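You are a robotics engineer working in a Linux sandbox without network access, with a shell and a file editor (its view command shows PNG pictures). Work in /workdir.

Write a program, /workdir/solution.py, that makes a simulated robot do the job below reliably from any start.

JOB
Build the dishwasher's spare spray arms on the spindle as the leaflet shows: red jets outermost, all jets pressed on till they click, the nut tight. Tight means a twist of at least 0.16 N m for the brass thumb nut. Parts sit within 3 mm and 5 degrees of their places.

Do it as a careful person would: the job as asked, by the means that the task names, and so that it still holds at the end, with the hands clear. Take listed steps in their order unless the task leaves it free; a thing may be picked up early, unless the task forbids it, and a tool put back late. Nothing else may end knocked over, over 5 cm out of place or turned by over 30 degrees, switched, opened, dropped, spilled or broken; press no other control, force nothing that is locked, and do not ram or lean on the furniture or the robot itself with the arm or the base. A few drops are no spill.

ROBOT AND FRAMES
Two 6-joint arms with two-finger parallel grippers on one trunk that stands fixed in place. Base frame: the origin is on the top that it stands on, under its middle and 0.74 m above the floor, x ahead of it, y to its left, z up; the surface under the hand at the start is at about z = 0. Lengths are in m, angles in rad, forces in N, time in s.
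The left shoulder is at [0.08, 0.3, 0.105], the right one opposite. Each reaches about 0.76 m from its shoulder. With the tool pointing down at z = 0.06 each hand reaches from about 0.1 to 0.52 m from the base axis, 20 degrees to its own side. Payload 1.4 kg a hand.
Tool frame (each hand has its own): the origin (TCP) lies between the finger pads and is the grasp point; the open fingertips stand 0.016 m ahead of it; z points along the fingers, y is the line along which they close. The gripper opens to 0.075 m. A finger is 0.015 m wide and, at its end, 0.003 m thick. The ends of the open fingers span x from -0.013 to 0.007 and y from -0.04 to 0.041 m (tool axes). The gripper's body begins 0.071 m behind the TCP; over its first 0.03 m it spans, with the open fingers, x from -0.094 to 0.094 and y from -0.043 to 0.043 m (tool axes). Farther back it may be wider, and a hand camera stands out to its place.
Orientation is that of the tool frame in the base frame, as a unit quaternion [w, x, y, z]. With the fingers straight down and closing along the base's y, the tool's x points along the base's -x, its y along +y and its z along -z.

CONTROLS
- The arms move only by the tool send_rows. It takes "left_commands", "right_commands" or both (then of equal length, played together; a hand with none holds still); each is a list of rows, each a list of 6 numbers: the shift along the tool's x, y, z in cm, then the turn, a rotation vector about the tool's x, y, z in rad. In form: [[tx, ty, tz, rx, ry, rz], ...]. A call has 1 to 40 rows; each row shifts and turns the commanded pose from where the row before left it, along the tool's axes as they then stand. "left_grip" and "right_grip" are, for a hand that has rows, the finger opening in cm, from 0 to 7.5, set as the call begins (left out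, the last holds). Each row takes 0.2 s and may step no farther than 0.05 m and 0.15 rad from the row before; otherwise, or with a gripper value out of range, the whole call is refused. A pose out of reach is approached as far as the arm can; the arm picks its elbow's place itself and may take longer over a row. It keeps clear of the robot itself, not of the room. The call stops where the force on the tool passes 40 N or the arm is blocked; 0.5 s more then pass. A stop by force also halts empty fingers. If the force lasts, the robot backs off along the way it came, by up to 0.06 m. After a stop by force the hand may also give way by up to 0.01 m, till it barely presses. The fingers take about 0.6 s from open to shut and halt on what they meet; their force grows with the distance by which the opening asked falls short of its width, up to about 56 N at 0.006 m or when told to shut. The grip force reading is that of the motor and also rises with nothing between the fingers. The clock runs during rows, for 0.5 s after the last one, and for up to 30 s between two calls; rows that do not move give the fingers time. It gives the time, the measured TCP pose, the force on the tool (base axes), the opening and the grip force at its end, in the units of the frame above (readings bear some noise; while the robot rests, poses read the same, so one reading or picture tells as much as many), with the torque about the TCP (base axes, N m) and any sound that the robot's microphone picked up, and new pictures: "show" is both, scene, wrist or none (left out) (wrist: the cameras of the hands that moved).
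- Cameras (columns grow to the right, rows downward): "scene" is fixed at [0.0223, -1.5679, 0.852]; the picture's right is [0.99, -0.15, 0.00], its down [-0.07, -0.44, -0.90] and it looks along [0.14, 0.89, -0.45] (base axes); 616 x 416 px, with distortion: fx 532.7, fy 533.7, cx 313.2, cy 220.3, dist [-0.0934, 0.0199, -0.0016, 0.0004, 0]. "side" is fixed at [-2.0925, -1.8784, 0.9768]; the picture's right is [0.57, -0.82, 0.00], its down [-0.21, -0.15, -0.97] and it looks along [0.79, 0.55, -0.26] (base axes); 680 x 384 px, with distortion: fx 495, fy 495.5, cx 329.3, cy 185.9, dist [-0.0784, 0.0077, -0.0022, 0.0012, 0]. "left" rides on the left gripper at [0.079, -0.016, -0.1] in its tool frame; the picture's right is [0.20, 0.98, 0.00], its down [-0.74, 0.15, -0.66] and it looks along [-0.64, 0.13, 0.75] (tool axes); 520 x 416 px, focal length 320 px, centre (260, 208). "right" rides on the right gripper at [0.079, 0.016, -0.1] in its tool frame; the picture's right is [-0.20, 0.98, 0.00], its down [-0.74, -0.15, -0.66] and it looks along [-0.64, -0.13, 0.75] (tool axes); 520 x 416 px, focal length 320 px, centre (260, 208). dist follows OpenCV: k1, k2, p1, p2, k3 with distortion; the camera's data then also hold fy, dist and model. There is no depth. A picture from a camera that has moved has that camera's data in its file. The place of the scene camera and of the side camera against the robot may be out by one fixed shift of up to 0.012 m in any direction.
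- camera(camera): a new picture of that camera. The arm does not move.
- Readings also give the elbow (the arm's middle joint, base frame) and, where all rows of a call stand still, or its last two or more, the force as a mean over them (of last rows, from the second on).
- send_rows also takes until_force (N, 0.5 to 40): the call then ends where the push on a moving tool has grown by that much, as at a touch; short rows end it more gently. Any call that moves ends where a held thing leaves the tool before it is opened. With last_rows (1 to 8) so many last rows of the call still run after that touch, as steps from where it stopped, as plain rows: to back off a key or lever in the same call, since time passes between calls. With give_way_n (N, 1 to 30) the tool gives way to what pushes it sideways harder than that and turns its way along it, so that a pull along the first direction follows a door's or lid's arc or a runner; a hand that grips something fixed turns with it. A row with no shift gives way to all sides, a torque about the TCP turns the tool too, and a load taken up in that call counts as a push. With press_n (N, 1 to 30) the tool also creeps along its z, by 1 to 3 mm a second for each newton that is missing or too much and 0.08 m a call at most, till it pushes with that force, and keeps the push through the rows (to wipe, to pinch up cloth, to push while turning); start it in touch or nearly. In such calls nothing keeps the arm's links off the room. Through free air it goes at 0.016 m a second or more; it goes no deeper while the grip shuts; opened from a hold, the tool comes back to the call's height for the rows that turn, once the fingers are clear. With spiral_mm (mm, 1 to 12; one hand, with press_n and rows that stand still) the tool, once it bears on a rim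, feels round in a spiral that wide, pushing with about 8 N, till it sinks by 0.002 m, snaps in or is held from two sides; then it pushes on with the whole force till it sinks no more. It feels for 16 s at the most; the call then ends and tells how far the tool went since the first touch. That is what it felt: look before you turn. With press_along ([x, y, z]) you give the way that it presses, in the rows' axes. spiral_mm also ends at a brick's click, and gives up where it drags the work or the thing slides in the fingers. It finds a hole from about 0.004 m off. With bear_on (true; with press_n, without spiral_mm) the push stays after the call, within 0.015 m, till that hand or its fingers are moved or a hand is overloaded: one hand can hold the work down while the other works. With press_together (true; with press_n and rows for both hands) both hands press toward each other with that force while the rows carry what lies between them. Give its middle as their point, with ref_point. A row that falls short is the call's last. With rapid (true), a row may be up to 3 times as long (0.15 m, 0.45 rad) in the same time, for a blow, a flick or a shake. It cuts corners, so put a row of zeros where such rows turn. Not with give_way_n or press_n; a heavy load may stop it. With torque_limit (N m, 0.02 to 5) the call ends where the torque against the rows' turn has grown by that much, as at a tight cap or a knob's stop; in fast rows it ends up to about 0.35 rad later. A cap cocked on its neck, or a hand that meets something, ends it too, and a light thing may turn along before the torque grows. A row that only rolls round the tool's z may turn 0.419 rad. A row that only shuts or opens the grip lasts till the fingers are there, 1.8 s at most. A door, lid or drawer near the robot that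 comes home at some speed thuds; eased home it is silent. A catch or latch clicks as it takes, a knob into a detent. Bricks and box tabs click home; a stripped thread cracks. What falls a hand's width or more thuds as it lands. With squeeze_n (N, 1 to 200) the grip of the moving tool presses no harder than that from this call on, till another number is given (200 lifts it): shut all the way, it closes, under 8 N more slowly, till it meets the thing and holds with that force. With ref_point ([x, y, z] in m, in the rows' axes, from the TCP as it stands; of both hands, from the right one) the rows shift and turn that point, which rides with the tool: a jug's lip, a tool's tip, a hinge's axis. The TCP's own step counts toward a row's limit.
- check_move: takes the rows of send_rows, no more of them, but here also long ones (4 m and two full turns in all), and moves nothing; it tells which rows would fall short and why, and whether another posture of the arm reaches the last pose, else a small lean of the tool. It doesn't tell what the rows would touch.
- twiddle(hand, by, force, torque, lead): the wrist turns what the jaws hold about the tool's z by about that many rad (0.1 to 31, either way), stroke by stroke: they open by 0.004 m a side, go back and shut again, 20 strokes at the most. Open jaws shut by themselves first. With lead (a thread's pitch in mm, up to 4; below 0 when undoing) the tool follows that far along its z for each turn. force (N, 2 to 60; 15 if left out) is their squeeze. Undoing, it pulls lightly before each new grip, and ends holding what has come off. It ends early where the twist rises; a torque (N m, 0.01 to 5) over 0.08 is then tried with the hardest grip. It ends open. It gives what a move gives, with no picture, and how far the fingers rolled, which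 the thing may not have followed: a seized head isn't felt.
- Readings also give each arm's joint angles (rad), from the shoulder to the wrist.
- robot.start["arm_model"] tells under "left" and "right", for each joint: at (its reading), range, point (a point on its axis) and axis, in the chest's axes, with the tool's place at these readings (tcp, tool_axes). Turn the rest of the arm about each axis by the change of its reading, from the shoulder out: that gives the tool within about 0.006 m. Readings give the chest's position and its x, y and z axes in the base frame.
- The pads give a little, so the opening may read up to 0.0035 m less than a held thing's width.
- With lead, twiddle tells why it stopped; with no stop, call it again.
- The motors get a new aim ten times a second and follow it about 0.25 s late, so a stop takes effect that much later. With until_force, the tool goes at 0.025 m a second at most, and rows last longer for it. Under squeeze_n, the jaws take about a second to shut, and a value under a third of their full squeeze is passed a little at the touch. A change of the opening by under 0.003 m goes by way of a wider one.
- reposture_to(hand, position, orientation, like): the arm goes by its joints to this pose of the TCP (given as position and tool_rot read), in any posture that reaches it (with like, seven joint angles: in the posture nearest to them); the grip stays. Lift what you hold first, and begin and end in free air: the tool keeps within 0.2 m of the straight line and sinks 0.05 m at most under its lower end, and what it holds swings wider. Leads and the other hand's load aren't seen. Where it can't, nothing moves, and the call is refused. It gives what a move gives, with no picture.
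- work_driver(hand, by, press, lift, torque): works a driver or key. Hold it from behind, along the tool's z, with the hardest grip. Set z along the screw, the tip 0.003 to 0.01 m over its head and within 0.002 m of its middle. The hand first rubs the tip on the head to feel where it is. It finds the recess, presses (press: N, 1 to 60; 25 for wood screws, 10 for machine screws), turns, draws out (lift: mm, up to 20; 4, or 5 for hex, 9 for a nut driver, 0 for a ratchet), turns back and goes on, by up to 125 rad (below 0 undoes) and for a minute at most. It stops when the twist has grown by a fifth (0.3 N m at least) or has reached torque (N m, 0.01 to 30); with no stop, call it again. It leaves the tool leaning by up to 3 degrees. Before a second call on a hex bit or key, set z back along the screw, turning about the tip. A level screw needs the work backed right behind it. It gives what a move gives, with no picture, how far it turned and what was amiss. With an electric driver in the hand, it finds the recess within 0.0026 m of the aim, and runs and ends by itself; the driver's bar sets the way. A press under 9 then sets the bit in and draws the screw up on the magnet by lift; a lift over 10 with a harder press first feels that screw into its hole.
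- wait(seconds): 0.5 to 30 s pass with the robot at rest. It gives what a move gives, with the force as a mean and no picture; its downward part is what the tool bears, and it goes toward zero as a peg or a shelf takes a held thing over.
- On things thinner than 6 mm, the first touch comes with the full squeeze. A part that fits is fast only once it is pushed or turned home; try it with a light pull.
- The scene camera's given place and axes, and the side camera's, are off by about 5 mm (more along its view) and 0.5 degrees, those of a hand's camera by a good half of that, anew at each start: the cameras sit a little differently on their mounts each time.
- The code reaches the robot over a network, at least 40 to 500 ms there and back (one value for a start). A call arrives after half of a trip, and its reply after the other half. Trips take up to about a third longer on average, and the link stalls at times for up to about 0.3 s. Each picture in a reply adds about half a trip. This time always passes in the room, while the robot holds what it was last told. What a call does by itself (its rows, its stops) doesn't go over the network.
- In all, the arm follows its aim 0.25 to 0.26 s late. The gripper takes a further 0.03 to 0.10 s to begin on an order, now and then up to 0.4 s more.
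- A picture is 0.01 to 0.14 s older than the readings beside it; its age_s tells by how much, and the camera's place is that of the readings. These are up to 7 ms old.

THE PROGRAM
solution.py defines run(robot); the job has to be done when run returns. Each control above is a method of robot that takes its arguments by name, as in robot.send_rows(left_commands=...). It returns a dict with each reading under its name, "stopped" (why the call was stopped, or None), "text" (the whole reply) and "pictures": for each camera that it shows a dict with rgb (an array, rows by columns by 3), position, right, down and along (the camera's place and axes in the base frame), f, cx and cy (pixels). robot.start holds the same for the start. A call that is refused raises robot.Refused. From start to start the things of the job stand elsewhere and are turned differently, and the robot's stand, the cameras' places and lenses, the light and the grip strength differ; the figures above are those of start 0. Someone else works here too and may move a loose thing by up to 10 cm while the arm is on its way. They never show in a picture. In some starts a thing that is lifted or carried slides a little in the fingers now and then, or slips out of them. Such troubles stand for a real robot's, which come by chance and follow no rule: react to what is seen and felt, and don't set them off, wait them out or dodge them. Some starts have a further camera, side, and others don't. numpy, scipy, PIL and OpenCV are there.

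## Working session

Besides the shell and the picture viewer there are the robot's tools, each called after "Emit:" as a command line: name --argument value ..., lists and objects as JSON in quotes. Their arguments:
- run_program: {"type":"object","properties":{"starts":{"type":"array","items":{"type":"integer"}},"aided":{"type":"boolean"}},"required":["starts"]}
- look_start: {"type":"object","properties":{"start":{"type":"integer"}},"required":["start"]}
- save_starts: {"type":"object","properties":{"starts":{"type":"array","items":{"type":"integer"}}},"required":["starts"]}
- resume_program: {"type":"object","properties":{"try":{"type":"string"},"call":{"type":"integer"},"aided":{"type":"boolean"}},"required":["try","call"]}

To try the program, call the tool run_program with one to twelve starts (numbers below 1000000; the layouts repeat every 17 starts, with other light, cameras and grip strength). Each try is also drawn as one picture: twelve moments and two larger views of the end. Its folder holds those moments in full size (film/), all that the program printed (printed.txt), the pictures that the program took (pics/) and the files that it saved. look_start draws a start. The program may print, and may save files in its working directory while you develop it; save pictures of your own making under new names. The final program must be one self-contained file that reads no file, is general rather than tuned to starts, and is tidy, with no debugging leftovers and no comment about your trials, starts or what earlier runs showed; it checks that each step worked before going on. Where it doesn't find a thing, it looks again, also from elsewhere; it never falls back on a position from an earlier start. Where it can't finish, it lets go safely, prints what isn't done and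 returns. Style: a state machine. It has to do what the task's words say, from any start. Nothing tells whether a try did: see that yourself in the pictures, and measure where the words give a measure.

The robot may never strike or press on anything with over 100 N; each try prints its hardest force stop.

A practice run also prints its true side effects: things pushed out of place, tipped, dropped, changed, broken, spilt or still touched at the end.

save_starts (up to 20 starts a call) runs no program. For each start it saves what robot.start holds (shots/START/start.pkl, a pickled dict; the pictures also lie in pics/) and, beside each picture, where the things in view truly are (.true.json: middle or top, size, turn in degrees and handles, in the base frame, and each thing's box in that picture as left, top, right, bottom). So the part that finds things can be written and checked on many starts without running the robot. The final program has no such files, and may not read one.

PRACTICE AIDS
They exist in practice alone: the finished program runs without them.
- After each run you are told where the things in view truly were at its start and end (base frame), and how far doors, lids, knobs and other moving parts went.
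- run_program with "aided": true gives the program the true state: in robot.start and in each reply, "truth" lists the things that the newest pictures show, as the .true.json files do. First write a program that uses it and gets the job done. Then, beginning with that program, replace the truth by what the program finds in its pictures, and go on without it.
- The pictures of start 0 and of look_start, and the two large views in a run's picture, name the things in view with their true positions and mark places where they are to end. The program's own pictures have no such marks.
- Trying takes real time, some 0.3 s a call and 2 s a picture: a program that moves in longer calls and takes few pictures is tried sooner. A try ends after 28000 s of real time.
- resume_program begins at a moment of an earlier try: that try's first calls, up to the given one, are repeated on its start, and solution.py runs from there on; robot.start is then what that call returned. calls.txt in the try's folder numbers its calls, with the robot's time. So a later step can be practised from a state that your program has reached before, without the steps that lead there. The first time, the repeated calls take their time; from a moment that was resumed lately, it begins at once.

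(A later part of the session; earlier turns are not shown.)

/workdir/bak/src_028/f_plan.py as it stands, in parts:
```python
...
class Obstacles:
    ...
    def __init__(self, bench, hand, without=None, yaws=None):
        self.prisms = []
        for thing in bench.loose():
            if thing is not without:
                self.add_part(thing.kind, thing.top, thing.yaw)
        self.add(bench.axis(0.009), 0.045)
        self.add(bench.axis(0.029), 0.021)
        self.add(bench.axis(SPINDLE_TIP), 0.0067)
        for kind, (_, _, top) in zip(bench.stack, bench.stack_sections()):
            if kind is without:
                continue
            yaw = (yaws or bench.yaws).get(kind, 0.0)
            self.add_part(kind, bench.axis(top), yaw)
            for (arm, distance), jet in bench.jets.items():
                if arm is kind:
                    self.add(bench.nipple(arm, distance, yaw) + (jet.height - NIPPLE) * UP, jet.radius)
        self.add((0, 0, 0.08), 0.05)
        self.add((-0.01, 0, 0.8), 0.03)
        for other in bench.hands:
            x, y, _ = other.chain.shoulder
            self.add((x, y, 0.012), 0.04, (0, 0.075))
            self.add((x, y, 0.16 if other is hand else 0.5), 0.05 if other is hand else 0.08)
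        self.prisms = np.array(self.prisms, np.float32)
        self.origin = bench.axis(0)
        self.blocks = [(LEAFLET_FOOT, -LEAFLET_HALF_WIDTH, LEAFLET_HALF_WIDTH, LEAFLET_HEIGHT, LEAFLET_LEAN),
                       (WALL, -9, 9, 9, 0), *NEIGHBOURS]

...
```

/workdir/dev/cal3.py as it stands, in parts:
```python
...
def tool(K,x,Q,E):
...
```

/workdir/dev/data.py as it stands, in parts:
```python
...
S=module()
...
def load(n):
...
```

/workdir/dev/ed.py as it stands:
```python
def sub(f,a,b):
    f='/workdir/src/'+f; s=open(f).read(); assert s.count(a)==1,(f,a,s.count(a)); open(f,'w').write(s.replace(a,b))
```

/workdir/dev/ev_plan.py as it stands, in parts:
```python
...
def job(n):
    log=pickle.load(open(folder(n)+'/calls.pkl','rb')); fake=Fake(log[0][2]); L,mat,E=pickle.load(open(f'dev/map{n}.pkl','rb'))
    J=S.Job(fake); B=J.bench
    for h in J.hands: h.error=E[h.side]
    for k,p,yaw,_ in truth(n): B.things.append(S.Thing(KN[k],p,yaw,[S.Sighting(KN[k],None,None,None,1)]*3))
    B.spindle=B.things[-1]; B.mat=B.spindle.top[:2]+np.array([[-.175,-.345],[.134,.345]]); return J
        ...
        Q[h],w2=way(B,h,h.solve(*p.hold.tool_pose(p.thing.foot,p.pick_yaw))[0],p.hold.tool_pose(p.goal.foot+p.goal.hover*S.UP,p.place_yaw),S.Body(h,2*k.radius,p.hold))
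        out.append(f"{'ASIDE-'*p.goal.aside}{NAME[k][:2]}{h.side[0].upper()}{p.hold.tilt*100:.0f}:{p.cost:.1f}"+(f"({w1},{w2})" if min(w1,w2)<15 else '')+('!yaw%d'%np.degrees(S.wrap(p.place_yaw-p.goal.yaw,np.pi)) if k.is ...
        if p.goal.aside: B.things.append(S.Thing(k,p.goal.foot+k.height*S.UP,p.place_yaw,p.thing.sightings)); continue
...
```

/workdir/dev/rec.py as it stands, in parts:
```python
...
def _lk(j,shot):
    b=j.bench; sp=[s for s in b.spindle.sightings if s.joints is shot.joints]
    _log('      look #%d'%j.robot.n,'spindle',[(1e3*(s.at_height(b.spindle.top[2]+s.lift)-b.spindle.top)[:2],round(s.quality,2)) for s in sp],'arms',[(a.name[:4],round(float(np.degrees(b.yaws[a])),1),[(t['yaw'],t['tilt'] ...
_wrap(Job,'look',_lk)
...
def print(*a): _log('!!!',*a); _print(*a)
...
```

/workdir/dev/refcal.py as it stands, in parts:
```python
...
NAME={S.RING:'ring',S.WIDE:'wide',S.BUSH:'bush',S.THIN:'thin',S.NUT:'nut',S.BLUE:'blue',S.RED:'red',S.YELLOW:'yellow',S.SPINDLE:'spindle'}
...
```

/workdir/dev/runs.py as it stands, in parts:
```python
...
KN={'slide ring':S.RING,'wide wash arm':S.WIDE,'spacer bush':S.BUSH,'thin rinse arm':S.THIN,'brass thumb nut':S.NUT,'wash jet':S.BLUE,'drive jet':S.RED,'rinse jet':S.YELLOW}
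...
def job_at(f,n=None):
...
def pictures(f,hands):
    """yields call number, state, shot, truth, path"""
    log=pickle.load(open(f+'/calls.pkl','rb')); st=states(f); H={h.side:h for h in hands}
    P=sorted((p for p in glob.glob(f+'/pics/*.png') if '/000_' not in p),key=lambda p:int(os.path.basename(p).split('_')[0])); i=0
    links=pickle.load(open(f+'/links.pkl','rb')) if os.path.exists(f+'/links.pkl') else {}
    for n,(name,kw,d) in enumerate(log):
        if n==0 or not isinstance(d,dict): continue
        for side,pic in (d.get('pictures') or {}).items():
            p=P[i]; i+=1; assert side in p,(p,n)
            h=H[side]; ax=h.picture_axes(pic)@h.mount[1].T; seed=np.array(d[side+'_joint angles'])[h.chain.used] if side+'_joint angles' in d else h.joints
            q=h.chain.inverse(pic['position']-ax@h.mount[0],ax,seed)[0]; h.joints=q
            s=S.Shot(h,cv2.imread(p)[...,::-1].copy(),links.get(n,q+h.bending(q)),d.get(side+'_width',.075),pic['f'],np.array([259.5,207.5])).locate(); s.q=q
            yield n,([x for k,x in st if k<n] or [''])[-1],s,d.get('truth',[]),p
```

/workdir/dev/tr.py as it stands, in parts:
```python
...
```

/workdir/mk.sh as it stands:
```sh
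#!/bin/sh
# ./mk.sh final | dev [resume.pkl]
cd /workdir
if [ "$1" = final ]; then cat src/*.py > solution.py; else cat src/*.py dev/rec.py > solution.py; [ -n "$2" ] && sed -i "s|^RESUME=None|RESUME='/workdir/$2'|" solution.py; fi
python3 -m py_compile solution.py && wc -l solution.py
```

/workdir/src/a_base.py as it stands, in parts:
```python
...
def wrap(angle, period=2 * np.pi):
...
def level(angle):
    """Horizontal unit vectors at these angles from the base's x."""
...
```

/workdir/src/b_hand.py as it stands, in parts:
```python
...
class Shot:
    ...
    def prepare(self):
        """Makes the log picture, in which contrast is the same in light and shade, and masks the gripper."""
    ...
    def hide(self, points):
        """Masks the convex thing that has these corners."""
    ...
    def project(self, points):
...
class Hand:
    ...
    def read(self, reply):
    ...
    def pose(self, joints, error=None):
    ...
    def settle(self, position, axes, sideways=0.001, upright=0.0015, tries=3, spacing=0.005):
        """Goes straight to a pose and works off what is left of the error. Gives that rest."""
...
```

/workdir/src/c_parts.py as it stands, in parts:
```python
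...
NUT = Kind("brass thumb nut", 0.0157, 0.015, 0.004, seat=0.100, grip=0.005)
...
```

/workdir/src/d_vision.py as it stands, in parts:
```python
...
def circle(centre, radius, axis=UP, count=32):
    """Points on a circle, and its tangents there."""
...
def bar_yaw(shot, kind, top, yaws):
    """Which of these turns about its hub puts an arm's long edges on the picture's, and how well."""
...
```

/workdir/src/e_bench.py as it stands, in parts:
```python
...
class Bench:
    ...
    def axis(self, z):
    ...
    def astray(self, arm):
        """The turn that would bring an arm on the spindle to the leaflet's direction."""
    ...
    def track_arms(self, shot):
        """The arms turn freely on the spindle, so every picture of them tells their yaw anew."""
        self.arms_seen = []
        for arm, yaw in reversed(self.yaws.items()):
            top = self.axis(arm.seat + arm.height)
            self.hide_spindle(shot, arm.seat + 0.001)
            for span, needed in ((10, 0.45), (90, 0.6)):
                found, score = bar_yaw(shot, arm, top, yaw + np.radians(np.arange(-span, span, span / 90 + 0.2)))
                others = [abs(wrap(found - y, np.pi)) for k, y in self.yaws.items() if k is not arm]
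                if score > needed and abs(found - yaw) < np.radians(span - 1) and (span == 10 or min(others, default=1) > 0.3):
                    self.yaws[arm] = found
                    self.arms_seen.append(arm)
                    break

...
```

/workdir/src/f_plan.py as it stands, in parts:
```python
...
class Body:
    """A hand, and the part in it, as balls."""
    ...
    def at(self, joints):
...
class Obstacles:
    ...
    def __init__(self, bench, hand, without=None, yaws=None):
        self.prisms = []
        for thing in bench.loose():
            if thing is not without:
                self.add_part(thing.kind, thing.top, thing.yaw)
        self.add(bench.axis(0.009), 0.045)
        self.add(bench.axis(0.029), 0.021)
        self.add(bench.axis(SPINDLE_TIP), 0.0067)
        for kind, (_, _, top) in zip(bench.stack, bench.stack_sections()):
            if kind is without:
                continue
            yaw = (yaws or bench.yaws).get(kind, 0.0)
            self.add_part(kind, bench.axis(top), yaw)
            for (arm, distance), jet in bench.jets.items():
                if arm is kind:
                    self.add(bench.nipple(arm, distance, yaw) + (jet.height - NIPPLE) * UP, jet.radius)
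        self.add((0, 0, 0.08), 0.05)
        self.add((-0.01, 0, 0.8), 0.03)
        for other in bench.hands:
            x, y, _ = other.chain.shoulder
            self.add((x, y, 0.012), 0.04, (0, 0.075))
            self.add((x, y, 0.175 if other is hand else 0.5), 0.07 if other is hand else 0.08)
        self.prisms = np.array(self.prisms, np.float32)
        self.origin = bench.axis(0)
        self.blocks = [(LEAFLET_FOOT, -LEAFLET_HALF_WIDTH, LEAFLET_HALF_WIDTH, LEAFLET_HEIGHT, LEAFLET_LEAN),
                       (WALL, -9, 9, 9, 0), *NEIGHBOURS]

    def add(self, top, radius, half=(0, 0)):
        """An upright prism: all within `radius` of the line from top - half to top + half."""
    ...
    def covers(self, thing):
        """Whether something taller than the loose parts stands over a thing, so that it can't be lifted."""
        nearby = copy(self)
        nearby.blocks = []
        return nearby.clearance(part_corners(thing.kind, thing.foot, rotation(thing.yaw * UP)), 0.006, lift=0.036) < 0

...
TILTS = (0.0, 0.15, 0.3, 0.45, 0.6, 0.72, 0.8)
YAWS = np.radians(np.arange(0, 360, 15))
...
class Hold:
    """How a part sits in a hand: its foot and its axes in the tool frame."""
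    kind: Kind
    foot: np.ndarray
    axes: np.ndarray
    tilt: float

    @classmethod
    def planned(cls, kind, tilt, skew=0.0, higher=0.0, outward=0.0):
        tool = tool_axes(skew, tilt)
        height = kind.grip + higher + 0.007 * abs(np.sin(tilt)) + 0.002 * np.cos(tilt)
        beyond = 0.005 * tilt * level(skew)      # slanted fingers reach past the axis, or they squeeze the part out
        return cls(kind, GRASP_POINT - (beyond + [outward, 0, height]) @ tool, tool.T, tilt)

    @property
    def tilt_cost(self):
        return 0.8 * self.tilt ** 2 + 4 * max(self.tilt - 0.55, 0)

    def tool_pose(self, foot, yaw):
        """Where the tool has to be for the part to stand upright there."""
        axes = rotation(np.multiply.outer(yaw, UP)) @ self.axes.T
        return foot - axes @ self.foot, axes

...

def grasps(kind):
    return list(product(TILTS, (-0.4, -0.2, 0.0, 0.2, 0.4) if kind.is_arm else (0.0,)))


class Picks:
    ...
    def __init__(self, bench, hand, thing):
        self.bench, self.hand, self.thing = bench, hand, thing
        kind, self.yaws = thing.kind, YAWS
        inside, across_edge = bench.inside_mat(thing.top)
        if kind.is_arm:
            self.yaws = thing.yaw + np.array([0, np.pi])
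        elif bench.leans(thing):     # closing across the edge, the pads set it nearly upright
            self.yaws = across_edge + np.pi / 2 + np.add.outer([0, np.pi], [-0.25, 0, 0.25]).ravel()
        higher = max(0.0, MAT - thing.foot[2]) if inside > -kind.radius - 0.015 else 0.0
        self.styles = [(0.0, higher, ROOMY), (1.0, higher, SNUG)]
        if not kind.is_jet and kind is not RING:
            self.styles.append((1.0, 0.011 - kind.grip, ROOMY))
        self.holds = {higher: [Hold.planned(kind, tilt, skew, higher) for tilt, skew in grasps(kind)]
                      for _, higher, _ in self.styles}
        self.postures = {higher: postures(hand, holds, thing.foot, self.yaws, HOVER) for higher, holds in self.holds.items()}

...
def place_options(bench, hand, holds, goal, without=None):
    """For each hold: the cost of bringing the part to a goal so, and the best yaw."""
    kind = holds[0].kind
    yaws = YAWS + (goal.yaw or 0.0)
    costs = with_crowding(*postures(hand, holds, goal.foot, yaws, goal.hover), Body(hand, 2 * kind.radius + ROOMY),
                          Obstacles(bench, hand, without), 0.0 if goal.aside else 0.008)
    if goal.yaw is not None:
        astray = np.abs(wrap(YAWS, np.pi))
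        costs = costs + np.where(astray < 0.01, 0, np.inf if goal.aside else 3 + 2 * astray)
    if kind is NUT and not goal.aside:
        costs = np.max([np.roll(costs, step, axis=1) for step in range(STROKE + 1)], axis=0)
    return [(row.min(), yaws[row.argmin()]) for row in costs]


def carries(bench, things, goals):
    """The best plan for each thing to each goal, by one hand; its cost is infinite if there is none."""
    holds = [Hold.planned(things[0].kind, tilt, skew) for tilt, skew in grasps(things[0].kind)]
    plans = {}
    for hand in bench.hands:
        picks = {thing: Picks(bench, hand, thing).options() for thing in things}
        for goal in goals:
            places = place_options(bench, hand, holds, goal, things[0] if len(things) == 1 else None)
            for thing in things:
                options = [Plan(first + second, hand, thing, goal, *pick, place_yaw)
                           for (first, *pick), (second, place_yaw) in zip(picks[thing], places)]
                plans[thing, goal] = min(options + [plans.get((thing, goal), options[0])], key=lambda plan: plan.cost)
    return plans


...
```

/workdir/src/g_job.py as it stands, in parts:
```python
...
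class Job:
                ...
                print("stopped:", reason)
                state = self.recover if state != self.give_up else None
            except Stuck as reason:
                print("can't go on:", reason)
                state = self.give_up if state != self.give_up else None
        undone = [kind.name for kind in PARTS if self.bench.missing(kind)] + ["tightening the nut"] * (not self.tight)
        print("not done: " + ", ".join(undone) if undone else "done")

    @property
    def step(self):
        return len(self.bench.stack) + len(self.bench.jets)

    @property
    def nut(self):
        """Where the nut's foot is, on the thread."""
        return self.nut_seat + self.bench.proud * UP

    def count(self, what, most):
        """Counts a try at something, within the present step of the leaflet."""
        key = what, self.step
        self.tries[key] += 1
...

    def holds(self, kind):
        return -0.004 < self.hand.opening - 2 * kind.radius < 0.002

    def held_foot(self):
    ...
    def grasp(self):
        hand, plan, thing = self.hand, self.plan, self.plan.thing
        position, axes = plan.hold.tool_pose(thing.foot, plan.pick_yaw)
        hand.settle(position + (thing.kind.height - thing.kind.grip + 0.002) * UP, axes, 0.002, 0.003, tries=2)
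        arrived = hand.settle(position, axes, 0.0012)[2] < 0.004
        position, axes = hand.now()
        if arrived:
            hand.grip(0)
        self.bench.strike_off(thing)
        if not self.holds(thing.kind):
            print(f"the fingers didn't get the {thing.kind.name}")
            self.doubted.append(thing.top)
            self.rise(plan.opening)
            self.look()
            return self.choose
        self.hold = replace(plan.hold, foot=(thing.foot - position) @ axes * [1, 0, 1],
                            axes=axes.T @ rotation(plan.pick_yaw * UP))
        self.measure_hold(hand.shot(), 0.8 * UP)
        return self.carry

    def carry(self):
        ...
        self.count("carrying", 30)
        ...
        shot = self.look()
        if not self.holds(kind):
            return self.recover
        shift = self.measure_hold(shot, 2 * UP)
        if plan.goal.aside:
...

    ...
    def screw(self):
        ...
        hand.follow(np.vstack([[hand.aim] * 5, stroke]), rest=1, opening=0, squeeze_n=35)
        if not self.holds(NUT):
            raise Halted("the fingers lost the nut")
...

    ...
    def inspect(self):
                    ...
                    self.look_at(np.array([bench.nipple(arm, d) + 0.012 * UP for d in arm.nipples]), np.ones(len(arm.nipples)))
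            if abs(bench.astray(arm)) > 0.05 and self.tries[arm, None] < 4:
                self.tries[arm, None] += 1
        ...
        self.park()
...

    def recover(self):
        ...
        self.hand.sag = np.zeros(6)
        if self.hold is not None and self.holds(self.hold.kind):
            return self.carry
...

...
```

View /tmp/m.png

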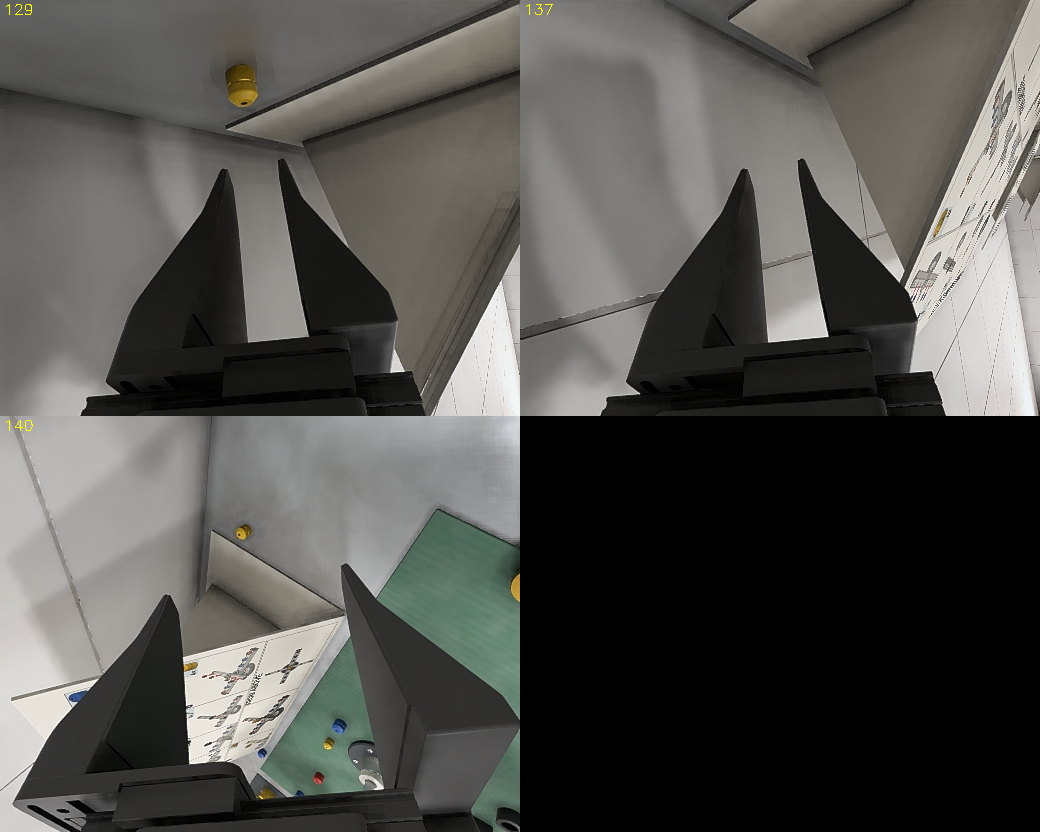

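```bash
cd /workdir && python3 dev/tr.py runs/028_start32 126 137; grep -h -A12 "tilt 0.[78]" runs/02[678]_start*/log.txt | grep -A1 "plan\|GRASP\|settle.*z [12][0-9] " | grep "plan\|settle.*z [12][0-9] \|held\|!!!" | cut -c1-170 | head -60
```

```text
--
126 None p [ 620.5 -177.   128.5] aim  F [4.9 0.6 2.3] T [ -1.  12. -10.] w 22.3 g 0.1  
127 22 p [ 620.8 -176.1   55.1] aim [ 621.  -174.6   60.7] F [ 6.1 -0.3  0.2] T [-5.  6. -5.] w 22.3 g 0.1  
128 15 p [ 621.3 -174.8   57.4] aim [ 621.  -174.6   60.7] F [6.3 0.7 1.3] T [-6.  7. -1.] w 22.3 g 0.0  
129 camera
130 20 p [ 620.6 -174.5   35.8] aim [ 620.7 -174.3   33.3] F [0.3 0.1 0. ] T [-7.  8. -4.] w 22.3 g 0.1  
131 17 p [ 622.4 -172.4   28.4] aim [ 620.7 -174.3   20.8] F [-0.1  0.2  0.3] T [-2.  6. -4.] w 22.3 g 0.0  
132 15 p [ 621.1 -174.3   24.2] aim [ 620.7 -174.3   20.8] F [-9.8  0.  -0.7] T [-3. -3. -7.] w 22.3 g 0.1  
133 15 p [ 620.5 -173.2   22.6] aim [ 620.7 -174.3   20.8] F [-4.  -1.1 -0.2] T [ 0. -3.  0.] w 22.3 g 0.0  
134 6 p [ 620.7 -172.9   22.7] aim  F [-4.3  0.4 -0.1] T [-2.  0. -2.] w 0.1 g 37.9  
135 4 p [ 620.9 -173.7   22.7] aim  F [-3.7 -0.7  0.9] T [-4. -5. -1.] w 22.1 g 0.0  
136 20 p [ 623.3 -173.3  131.1] aim [ 620.6 -174.2  130.8] F [-3.2 -0.2 -1. ] T [-2. -3. -1.] w 22.1 g 0.1  
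137 camera
   plan yellow rinse jet right cost 2.1 tilt 0.72 open 28 at [477.2  41.3  18. ] yaw 90 -> [327.7  92.1  92. ] 
      settle #480 z 24 miss [0.5 2.4 0.7] sag [ 3.  1.  7. -3.  4.  2.]
      held #482 shift [ 1.7 -4.2  0.5] foot [11.4 -4.2 21. ] w 12.2 true-believed [-1.3 -1.9  0.7] tilt 0 yaw -73.0
   plan yellow rinse jet left cost 3.0 tilt 0.72 open 28 at [460.6 173.1  18.1] yaw 270 -> [501.7 136.2  92. ] 
      settle #416 z 24 miss [-0.6  0.1  0.4] sag [  8.  -9.  12. -12.  -8.   7.]
      held #418 shift [1.5 4.2 0.4] foot [ 9.   4.2 22.6] w 12.0 true-believed [-5.3  0.1  1.9] tilt 1 yaw -113.0
   plan brass thumb nut right cost 1.7 tilt 0.72 open 45 at [236.5 -61.2  18. ] yaw 90 -> [338.2  -9.4 100. ] 
      settle #572 z 25 miss [-0.6 -0.4  0.2] sag [-1. -0.  3. -8. -7. -2.]
      held #574 shift [ 1.2 -0.4  1. ] foot [ 8.4 -0.4 23.8] w 30.8 true-believed [ 0.4 -1.   0.9] tilt 0 yaw 63.0
   plan blue wash jet left cost 2.1 tilt 0.72 open 32 at [357.4  11.8  18.2] yaw 0 -> [387.9  -5.2  56. ] 
      settle #313 z 24 miss [-0.3 -0.1  0.4] sag [-1.  7. -3. -1.  6.  0.]
      held #315 shift [-0.4 -0.1 -0.4] foot [ 6.6 -0.1 22.1] w 16.5 true-believed [-2.2 -0.7 -0.4] tilt 0 yaw 21.0
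   plan yellow rinse jet right cost 5.3 tilt 0.80 open 22 at [ 626.1 -165.9   15. ] yaw 60 -> [264.8 -79.7   3. ] aside
      settle #133 z 21 miss [-0.2  1.2  2. ] sag [-1.  8.  2. -4. -5. -2.]
!!! the fingers didn't get the yellow rinse jet
   plan yellow rinse jet left cost 2.4 tilt 0.80 open 28 at [409.2 121.5  17.9] yaw 270 -> [400.2  90.5  92. ] 
      settle #400 z 24 miss [-0.2  0.1 -2.2] sag [ -0.   1.  -4.   4. -11.  -3.]
      held #402 shift [-0.7 -0.  -0.6] foot [ 5.5 -0.  19.6] w 12.1 true-believed [-0.6 -1.1 -0. ] tilt 0 yaw -134.0
   plan yellow rinse jet left cost 3.4 tilt 0.80 open 28 at [431. -79.  18.] yaw 270 -> [ 227.9 -114.7   92. ] 
      settle #523 z 24 miss [-0.1 -0.  -1.2] sag [ 1.  7.  1. -6. -6.  3.]
      held #525 shift [-1.6 -0.1 -1.4] foot [ 5.4 -0.1 19.3] w 12.6 true-believed [-0.9 -0.7 -0.5] tilt 3 yaw 102.0
   plan yellow rinse jet left cost 2.5 tilt 0.80 open 28 at [460.6 173.2  18.1] yaw 270 -> [501.7 139.5  92. ] 
      settle #442 z 24 miss [-0.   0.8 -0.5] sag [ -3.  10. -10.   4. -12.  -8.]
      held #444 shift [0.3 0.1 0.2] foot [ 7.2  0.1 22. ] w 12.4 true-believed [-2.3  2.1 -0.5] tilt 6 yaw -120.0
```

```bash
cd /workdir && cat > /tmp/a.py <<'E'
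import sys; sys.path.insert(0,'dev')
from runs import *
for f in sorted(glob.glob('runs/02[678]_start*')):
    if not glob.glob(f+'/job_*.pkl'): continue
    j=job_at(f); L=pickle.load(open(f+'/calls.pkl','rb'))
    for h in j.hands:
        err=h.error; out=[]
        Q=[(n,np.array(d[h.side+'_joint angles'])[h.chain.used],d[h.side+'_width'],any('reach' in k and h.side in k for k in d)) for n,(a,b,d) in enumerate(L) if isinstance(d,dict) and h.side+'_joint angles' in d]
        Q=[q for q in Q if q[1][2]>2.1]
        for n,q,w,bad in Q:
            r=[]
            for e in (err*0,err):
                h.error=e; c,s=S.Body(h,w).at(q); sh=h.chain.shoulder+e[12:15]
                d=np.hypot(np.linalg.norm((c-sh)[:,:2],axis=1)-.05,np.maximum(c[:,2]-.16,0))-s; r+=[round(float(d.min()*1e3)),int(d.argmin())]
            out.append((r,n,bad))
        h.error=err
        out.sort()
        if out and out[0][0][0]<30: print(f,h.side,(err[12:15]*1e3).round(),[o for o in out if o[2]][:4],[o for o in out if not o[2]][:4])
E
python3 /tmp/a.py
```

```text
runs/027_start26 right [-12.   2.   2.] [] [([27, 156, 35, 156], 456, False), ([28, 156, 36, 156], 460, False), ([29, 156, 37, 156], 458, False), ([29, 156, 37, 156], 459, False)]
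runs/027_start29 left [11. -4. -2.] [] [([18, 169, 18, 169], 150, False), ([19, 169, 19, 169], 145, False), ([19, 169, 19, 169], 152, False), ([19, 169, 19, 169], 153, False)]
runs/028_start30 right [21.  6. -5.] [] [([21, 169, 18, 169], 410, False), ([21, 169, 18, 169], 411, False), ([21, 169, 19, 169], 412, False), ([21, 169, 19, 169], 418, False)]
runs/028_start32 left [-6. -3. -0.] [] [([25, 169, 35, 169], 149, False), ([25, 169, 35, 169], 150, False), ([26, 169, 35, 169], 145, False), ([26, 169, 36, 169], 147, False)]
runs/028_start33 left [ 32.  -6. -10.] [([-7, 169, -5, 165], 192, True), ([-7, 169, -5, 165], 200, True), ([-7, 169, -5, 165], 224, True), ([-7, 169, -4, 165], 184, True)] [([-7, 169, -4, 165], 201, False), ([-7, 169, -4, 169], 182, False), ([-7, 169, -4, 169], 185, False), ([-7, 169, -4, 169], 190, False)]
runs/028_start46 left [11. -2. -3.] [] [([17, 169, 16, 169], 155, False), ([17, 169, 16, 169], 156, False), ([17, 169, 17, 169], 157, False), ([18, 169, 17, 169], 153, False)]
```

```bash
cd /workdir && cat > /tmp/e.py <<'E'
import sys; sys.path.insert(0,'dev')
from ed import sub
sub('f_plan.py','''        self.add((0, 0, 0.08), 0.05)
''','''        self.of_the_job = len(self.prisms)
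        self.add((0, 0, 0.08), 0.05)
''')
sub('f_plan.py','''            x, y, _ = other.chain.shoulder
''','''            x, y, _ = other.chain.shoulder + other.error[12:15]
''')
sub('f_plan.py','''0.175 if other is hand else 0.5), 0.07 if other is hand else 0.08)''','''0.16 if other is hand else 0.5), 0.05 if other is hand else 0.08)''')
sub('f_plan.py','''        nearby.blocks = []
''','''        nearby.prisms, nearby.blocks = self.prisms[:self.of_the_job], []
''')
sub('f_plan.py','0.007 * abs(np.sin(tilt))','0.006 * abs(np.sin(tilt))')
sub('f_plan.py','beyond = 0.005 * tilt','beyond = 0.003 * tilt')
sub('f_plan.py','''    tilt: float

    @classmethod''','''    tilt: float
    by_bar: bool

    @classmethod''')
sub('f_plan.py','''@ tool, tool.T, tilt)''','''@ tool, tool.T, tilt, outward != 0)''')
sub('f_plan.py','''    def tool_pose(self, foot, yaw):''','''    @property
    def width(self):
        return 2 * (self.kind.half_width if self.by_bar else self.kind.radius)

    def tool_pose(self, foot, yaw):''')
sub('f_plan.py','''def grasps(kind):
    return list(product(TILTS, (-0.4, -0.2, 0.0, 0.2, 0.4) if kind.is_arm else (0.0,)))
''','''def grasps(kind, higher=0.0):
    """The holds to choose from. An arm may also be taken askew, or by its bar."""
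    ways = [(0.0, 0.0)]
    if kind.is_arm:
        ways += [(skew, 0.0) for skew in (-0.4, -0.2, 0.2, 0.4)] + [(0.0, outward) for outward in (-0.06, 0.06)]
    return [Hold.planned(kind, tilt, skew, higher * (not outward), outward) for tilt in TILTS for skew, outward in ways]
''')
sub('f_plan.py','''        self.holds = {higher: [Hold.planned(kind, tilt, skew, higher) for tilt, skew in grasps(kind)]
                      for _, higher, _ in self.styles}
''','''        self.holds = {higher: grasps(kind, higher) for _, higher, _ in self.styles}
''')
sub('f_plan.py','''    holds = [Hold.planned(things[0].kind, tilt, skew) for tilt, skew in grasps(things[0].kind)]
''','''    holds = grasps(things[0].kind)
''')
sub('f_plan.py','''    if kind is NUT and not goal.aside:
''','''    costs = costs + [[(2 if goal.aside else np.inf) if hold.by_bar else 0] for hold in holds]
    if kind is NUT and not goal.aside:
''')
sub('f_plan.py','''        kind, self.yaws = thing.kind, YAWS
''','''        kind, self.yaws = thing.kind, np.r_[YAWS, YAWS + YAWS[1] / 2]
''')
sub('g_job.py','''    def holds(self, kind):
        return -0.004 < self.hand.opening - 2 * kind.radius < 0.002
''','''    def holding(self):
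        """Whether the fingers are as far apart as the planned hold has them."""
        return -0.004 < self.hand.opening - self.plan.hold.width < 0.002
''')
sub('g_job.py','if not self.holds(thing.kind):','if not self.holding():')
sub('g_job.py','''        if not self.holds(kind):
            return self.recover
        shift''','''        if not self.holding():
            return self.recover
        shift''')
sub('g_job.py','if not self.holds(kind):','if not self.holding():')
sub('g_job.py','if not self.holds(NUT):','if not self.holding():')
sub('g_job.py','self.holds(self.hold.kind):','self.holding():')
sub('g_job.py','arrived = hand.settle(position, axes, 0.0012)[2] < 0.004','arrived = hand.settle(position, axes, 0.0012, 0.0012, tries=4)[2] < 0.004')
E
python3 /tmp/e.py && ./mk.sh dev && grep -n "holds(" src/*.py; python3 - <<'E'
import re
s=open('/workdir/dev/ev_plan.py').read()
s=s.replace("{NAME[k][:2]}{h.side","{NAME[k][:2]}{'BAR'*p.hold.by_bar}{h.side")
s=s.replace("    for h in J.hands: h.error=E[h.side]\n","    for h in J.hands: h.error=E[h.side].copy(); h.error[12]+=float(os.environ.get('DX',0))\n")
open('/workdir/dev/ev_plan.py','w').write(s)
E
(python3 dev/ev_plan.py 16 15 14 12 10 > /tmp/p1.txt 2>&1 & DX=0.03 python3 dev/ev_plan.py 16 12 10 15 > /tmp/p2.txt 2>&1; wait; cat /tmp/p1.txt /tmp/p2.txt)
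```

```text
2166 solution.py
16 53s riL30:1.1 ASIDE-yeR15:1.0 ASIDE-wiBARR80:5.0(16,-31) wiR45:0.5 blL15:0.6 blR30:0.6 blL15:0.7 blL0:1.0 reL15:0.6 reR0:1.4 buR45:0.8 thL30:0.5 yeL15:0.7 yeR30:0.8 yeL30:0.8 yeL45:1.1 nuL30:0.7 | fix [True, True]
15 50s riL30:0.8 ASIDE-yeR15:0.9 ASIDE-yeR80:6.0(4,7) wiL30:0.9 blL15:0.7 blL15:0.7 blL0:0.8 blL45:0.8 reL0:0.7 reL45:0.8 buL30:0.7 thR45:0.7 yeL15:0.7 yeL15:0.7 yeL30:0.7 yeL80:2.8 nuR45:0.8 | fix [True, True]
14 46s riR15:1.3 ASIDE-thBARR45:3.1 wiR30:0.6 blL30:0.6 blR45:0.8 blR30:0.8 blL72:2.0 reL30:0.6 reR15:0.7 buR30:0.7 thR30:0.5 yeR15:0.7 yeR30:0.8 yeR45:1.0 yeR72:2.4 nuR45:0.7 | fix [True, True]
12 50s riL15:1.0 ASIDE-blL15:0.8 ASIDE-blL15:0.8 wiL0:0.6(29,12) blL0:0.6 blL15:0.6 blL15:0.6 blL60:1.1 reL15:0.6 reL30:0.7 buL45:1.1 thL30:1.0 yeL15:0.7 yeL30:0.9 yeL45:1.4 yeL80:2.6 nuL45:0.8 | fix [True, True]
10 53s riR30:0.9 ASIDE-blR15:0.8 ASIDE-reR15:1.0 ASIDE-thR15:0.8 ASIDE-yeR60:1.9 wiR30:0.4 blR15:0.6 blR30:0.7 blR15:0.9 blL60:1.5 reL30:0.7 reR30:0.7 buR15:0.9 thR30:0.5 yeR15:0.7 yeR30:0.8 yeR15:0.8 yeR45:0.9 nuR30:0.5 | fix [True, True]
16 53s riL15:1.1 ASIDE-yeR15:1.0 ASIDE-wiBARR72:16.6(3,-61) wiL15:0.5 blR30:0.6 blL15:0.6 blL15:0.7 blL0:0.9 reL15:0.6 reR0:0.8 buR30:0.8 thL45:0.6(26,10) yeL15:0.8 yeL30:0.8 yeR30:0.8 yeL45:1.1 nuL15:0.6 | fix [True, True]
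12 52s riL15:1.0 ASIDE-blL15:0.8 ASIDE-blL15:0.8 wiL0:0.9(35,-16) blL0:0.6 blL15:0.6 blL15:0.6 blL60:1.1 reL15:0.6 reL15:0.7 buL45:1.0 thL30:0.8 yeL15:0.7 yeL30:0.9 yeL45:1.4 yeL80:2.6 nuL45:0.8 | fix [True, True]
10 58s riR30:0.9 ASIDE-blR15:0.8 ASIDE-reR15:0.9 ASIDE-thR15:0.8(29,-11) ASIDE-yeR60:1.9 wiR15:0.4 blR15:0.6 blR30:0.7 blR15:0.9 blL60:1.4 reL30:0.6 reR30:0.7 buR15:0.9 thR30:0.5 yeR15:0.7 yeR30:0.7 yeR0:0.8 yeR30:0.9 nuR30:0.5 | fix [True, True]
15 48s riL15:0.8 ASIDE-yeR15:0.9 ASIDE-yeR80:5.8(4,10) wiL15:1.0(34,3) blL15:0.7 blL15:0.7 blL0:0.7 blL45:0.8 reL0:0.7 reL15:0.8 buL30:0.7 thR45:0.7 yeL15:0.7 yeL30:0.7 yeL15:0.8 yeL80:2.8 nuR45:0.7 | fix [True, True]
```

```bash
cd /workdir && cat > dev/ev_yaw.py <<'E'
import sys; sys.path.insert(0,'dev')
from runs import *
rng=np.random.default_rng(0); E=[]; miss=0
for f in sys.argv[1:]:
    j=job_at(f); hands=j.hands; B=j.bench
    js=sorted(int(p[-7:-4]) for p in glob.glob(f+'/job_*.pkl')); cache={}
    for n,st,s,truth,p in pictures(f,hands):
        if st in('SURVEY','GRASP'): continue
        k=min([x for x in js if x>=n],default=js[-1]) if st in('CHECK_STACK','PRESS','TURN_ARM') else max([x for x in js if x<=n],default=js[0])
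        if k not in cache: cache={k:job_at(f,k)}
        b=cache[k].bench
        T={KN[t['name']]:np.radians(t['yaw']) for t in truth if t['name'] in KN and KN[t['name']] in b.yaws}
        if not T: continue
        B.stack=b.stack; B.yaws={a:(T[a]+np.radians(rng.normal(0,2)) if a in T else y) for a,y in b.yaws.items()}
        s.prepare(); B.track_arms(s)
        for a in T:
            if a in B.arms_seen:
                e=np.degrees(S.wrap(B.yaws[a]-T[a],np.pi)); E.append(e)
                if abs(e)>2.2: print(f,n,st,a.name,'%.1f'%e)
            else: miss+=1
E=np.abs(E); print(len(E),'unseen',miss,np.percentile(E,[50,90,99,100]))
E
(python3 dev/ev_yaw.py runs/028_start3[01245] > /tmp/p1.txt 2>&1 & python3 dev/ev_yaw.py runs/028_start4* runs/028_start37 > /tmp/p2.txt 2>&1; wait; cat /tmp/p1.txt /tmp/p2.txt)
```

```text
runs/028_start30 237 CARRY wide wash arm 4.6
runs/028_start32 179 CARRY wide wash arm 3.5
runs/028_start32 362 CARRY thin rinse arm 7.6
runs/028_start34 547 PRESS thin rinse arm -7.9
runs/028_start35 267 CARRY wide wash arm -3.6
runs/028_start35 297 CARRY wide wash arm -4.3
runs/028_start35 344 CARRY wide wash arm -4.8
runs/028_start35 469 CARRY wide wash arm -3.4
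194 unseen 126 [0.45 1.36 5.   7.85]
runs/028_start41 260 CARRY wide wash arm 4.5
runs/028_start41 488 CARRY thin rinse arm 9.1
runs/028_start43 570 CARRY wide wash arm -3.5
runs/028_start45 185 CARRY wide wash arm -5.4
runs/028_start45 234 CARRY wide wash arm -2.6
runs/028_start46 368 CARRY thin rinse arm -5.2
runs/028_start46 480 CARRY thin rinse arm 3.3
runs/028_start37 573 CHECK_STACK thin rinse arm 2.2
254 unseen 183 [0.39 1.24 4.87 9.07]
```

```bash
cd /workdir && cat > /tmp/a.py <<'E'
import sys; sys.path.insert(0,'dev')
from runs import *
W={'runs/028_start34':[547],'runs/028_start41':[488,260],'runs/028_start32':[362],'runs/028_start35':[344],'runs/028_start45':[185]}
ims=[]
for f,N in W.items():
    j=job_at(f); B=j.bench
    for n,st,s,truth,p in pictures(f,j.hands):
        if n not in N: continue
        b=job_at(f,n).bench; B.stack=b.stack
        T={KN[t['name']]:np.radians(t['yaw']) for t in truth if t['name'] in KN and KN[t['name']] in b.yaws}
        B.yaws={a:T.get(a,y) for a,y in b.yaws.items()}; s.prepare(); B.track_arms(s)
        im=(s.rgb*(0.6+0.4*s.clear[...,None])).astype(np.uint8)
        for a,y in B.yaws.items():
            if a not in B.arms_seen: continue
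            for yy,col in ((T.get(a,y),(0,255,0)),(y,(255,0,0))):
                for sg in (-1,1):
                    P=B.axis(a.seat+a.height-.008)+np.linspace(-1,1,40)[:,None]*a.half_length*S.level(yy)+sg*a.half_width*S.level(yy+np.pi/2)
                    for u in s.project(P): cv2.circle(im,tuple(int(v) for v in u.clip(-999,999)),1,col,-1)
        cv2.putText(im,f[-2:]+' %d'%n,(5,15),0,.5,(255,255,0)); ims.append(im)
        print(f,n,[l[:200] for l in open(f+'/log.txt') if 'look #%d '%n in l])
cv2.imwrite('/tmp/m.png',np.vstack([np.hstack(ims[:3]),np.hstack(ims[3:])])[...,::-1])
E
python3 /tmp/a.py
```

```text
runs/028_start34 547 ["      look #547 spindle [] arms [('wide', 91.7, [(90.0, 0)])] new []\n"]
runs/028_start41 260 ['      look #260 spindle [(array([ 0.3, -0.2]), 0.87)] arms [] new []\n']
runs/028_start41 488 ["      look #488 spindle [] arms [('wide', 270.0, [(-90.0, 0)]), ('thin', 1.5, [(-178.0, 0)])] new []\n"]
runs/028_start32 362 ["      look #362 spindle [] arms [('wide', 270.2, [(-90.0, 0)]), ('thin', 1.2, [(1.0, 0)])] new []\n"]
runs/028_start35 344 ['      look #344 spindle [(array([0.2, 0.5]), 0.83)] arms [] new []\n']
runs/028_start45 185 ["      look #185 spindle [(array([ 0. , -1.5]), 0.88)] arms [('wide', 90.3, [(-90.0, 0)])] new []\n"]
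```

View /tmp/m.png

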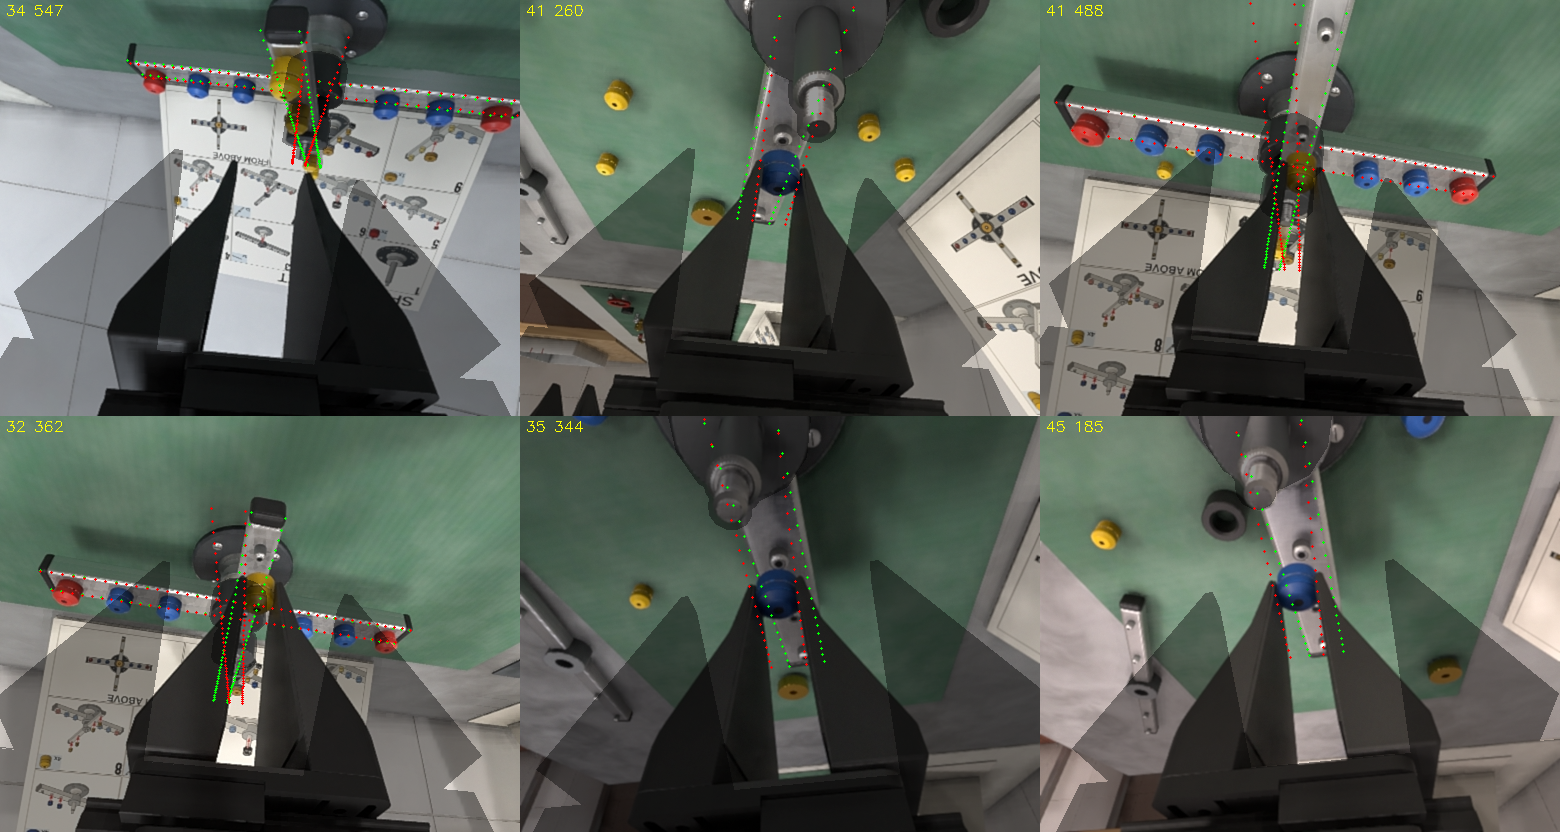

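```bash
cd /workdir && python3 - <<'E'
s=open('dev/runs.py').read()
s=s.replace("        if n==0 or not isinstance(d,dict): continue\n","        if isinstance(d,dict): W.update({k:v for k,v in d.items() if k.endswith('_width')})\n        if n==0 or not isinstance(d,dict): continue\n").replace("    for n,(name,kw,d) in enumerate(log):","    W={}\n    for n,(name,kw,d) in enumerate(log):").replace("d.get(side+'_width',.075)","W[side+'_width']")
open('dev/runs.py','w').write(s)
s=open('dev/ev_yaw.py').read()
s=s.replace("s.prepare(); B.track","s.prepare()\n        if st=='CARRY':\n            P,R=s.hand.pose(s.joints); s.hide(P+R@[0,0,.014]+np.vstack([S.circle(z*S.UP,s.opening/2+.002)[0] for z in(-.008,.009)]))\n        B.track")
open('dev/ev_yaw.py','w').write(s)
E
(python3 dev/ev_yaw.py runs/028_start3[01245] > /tmp/p1.txt 2>&1 & python3 dev/ev_yaw.py runs/028_start4* runs/028_start37 > /tmp/p2.txt 2>&1; wait; cat /tmp/p1.txt /tmp/p2.txt)
```

```text
runs/028_start34 547 PRESS thin rinse arm -7.9
197 unseen 123 [0.43 1.22 1.84 7.85]
runs/028_start41 309 PUT_DOWN wide wash arm -2.3
runs/028_start43 484 CARRY thin rinse arm 2.5
runs/028_start46 185 CARRY wide wash arm 2.3
runs/028_start46 480 CARRY thin rinse arm 3.3
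runs/028_start37 573 CHECK_STACK thin rinse arm 2.2
257 unseen 180 [0.4  1.25 2.34 3.26]
```

```bash
cd /workdir && cat > /tmp/e.py <<'E'
import sys; sys.path.insert(0,'dev')
from ed import sub
sub('e_bench.py','''            for span, needed in ((10, 0.45), (90, 0.6)):
                found, score = bar_yaw(shot, arm, top, yaw + np.radians(np.arange(-span, span, span / 90 + 0.2)))
                others = [abs(wrap(found - y, np.pi)) for k, y in self.yaws.items() if k is not arm]
                if score > needed and abs(found - yaw) < np.radians(span - 1) and (span == 10 or min(others, default=1) > 0.3):
''','''            for span in (10, 90):
                found, score = bar_yaw(shot, arm, top, yaw + np.radians(np.arange(-span, span, span / 90 + 0.2)))
                change = abs(found - yaw)
                apart = all(abs(wrap(found - other, np.pi)) > 0.3 for k, other in self.yaws.items() if k is not arm)
                if score > min(0.44 + 1.2 * change, 0.6) and change < np.radians(span - 1) and (span == 10 or apart):
''')
sub('g_job.py','''            if abs(bench.astray(arm)) > 0.05 and self.tries[arm, None] < 4:''','''            if abs(bench.astray(arm)) > 0.018 and self.tries[arm, None] < 4:''')
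E
python3 /tmp/e.py; grep -h "look #.*arms" runs/028_start*/log.txt | tail -0; for f in runs/028_start*; do echo $f; grep -A14 INSPECT $f/log.txt | grep "look\|turn\|TURN" | cut -c1-150; done; python3 dev/ev_yaw.py runs/028_start34 runs/028_start46
```

```text
runs/028_start30
runs/028_start31
runs/028_start32
runs/028_start33
runs/028_start34
runs/028_start35
runs/028_start37
#573 t=1676 cpu=98 TURN_ARM
      look #577 spindle [(array([-1.2,  0.5]), 0.59)] arms [('wide', 90.1, [(90.0, 0)]), ('thin', 0.7, [(1.0, 0)])] new []
      look #584 spindle [(array([-1.2,  0.4]), 0.64)] arms [('wide', 90.5, [(90.0, 0)]), ('thin', 0.3, [(0.0, 0)])] new []
runs/028_start41
runs/028_start42
runs/028_start43
runs/028_start45
      look #563 spindle [(array([-0.3, -0.6]), 0.65)] arms [('wide', 90.1, [(-91.0, 0)]), ('thin', 0.2, [(-180.0, 0)])] new []
runs/028_start46
runs/028_start46 185 CARRY wide wash arm 2.3
93 unseen 68 [0.45 1.1  2.07 2.31]
```

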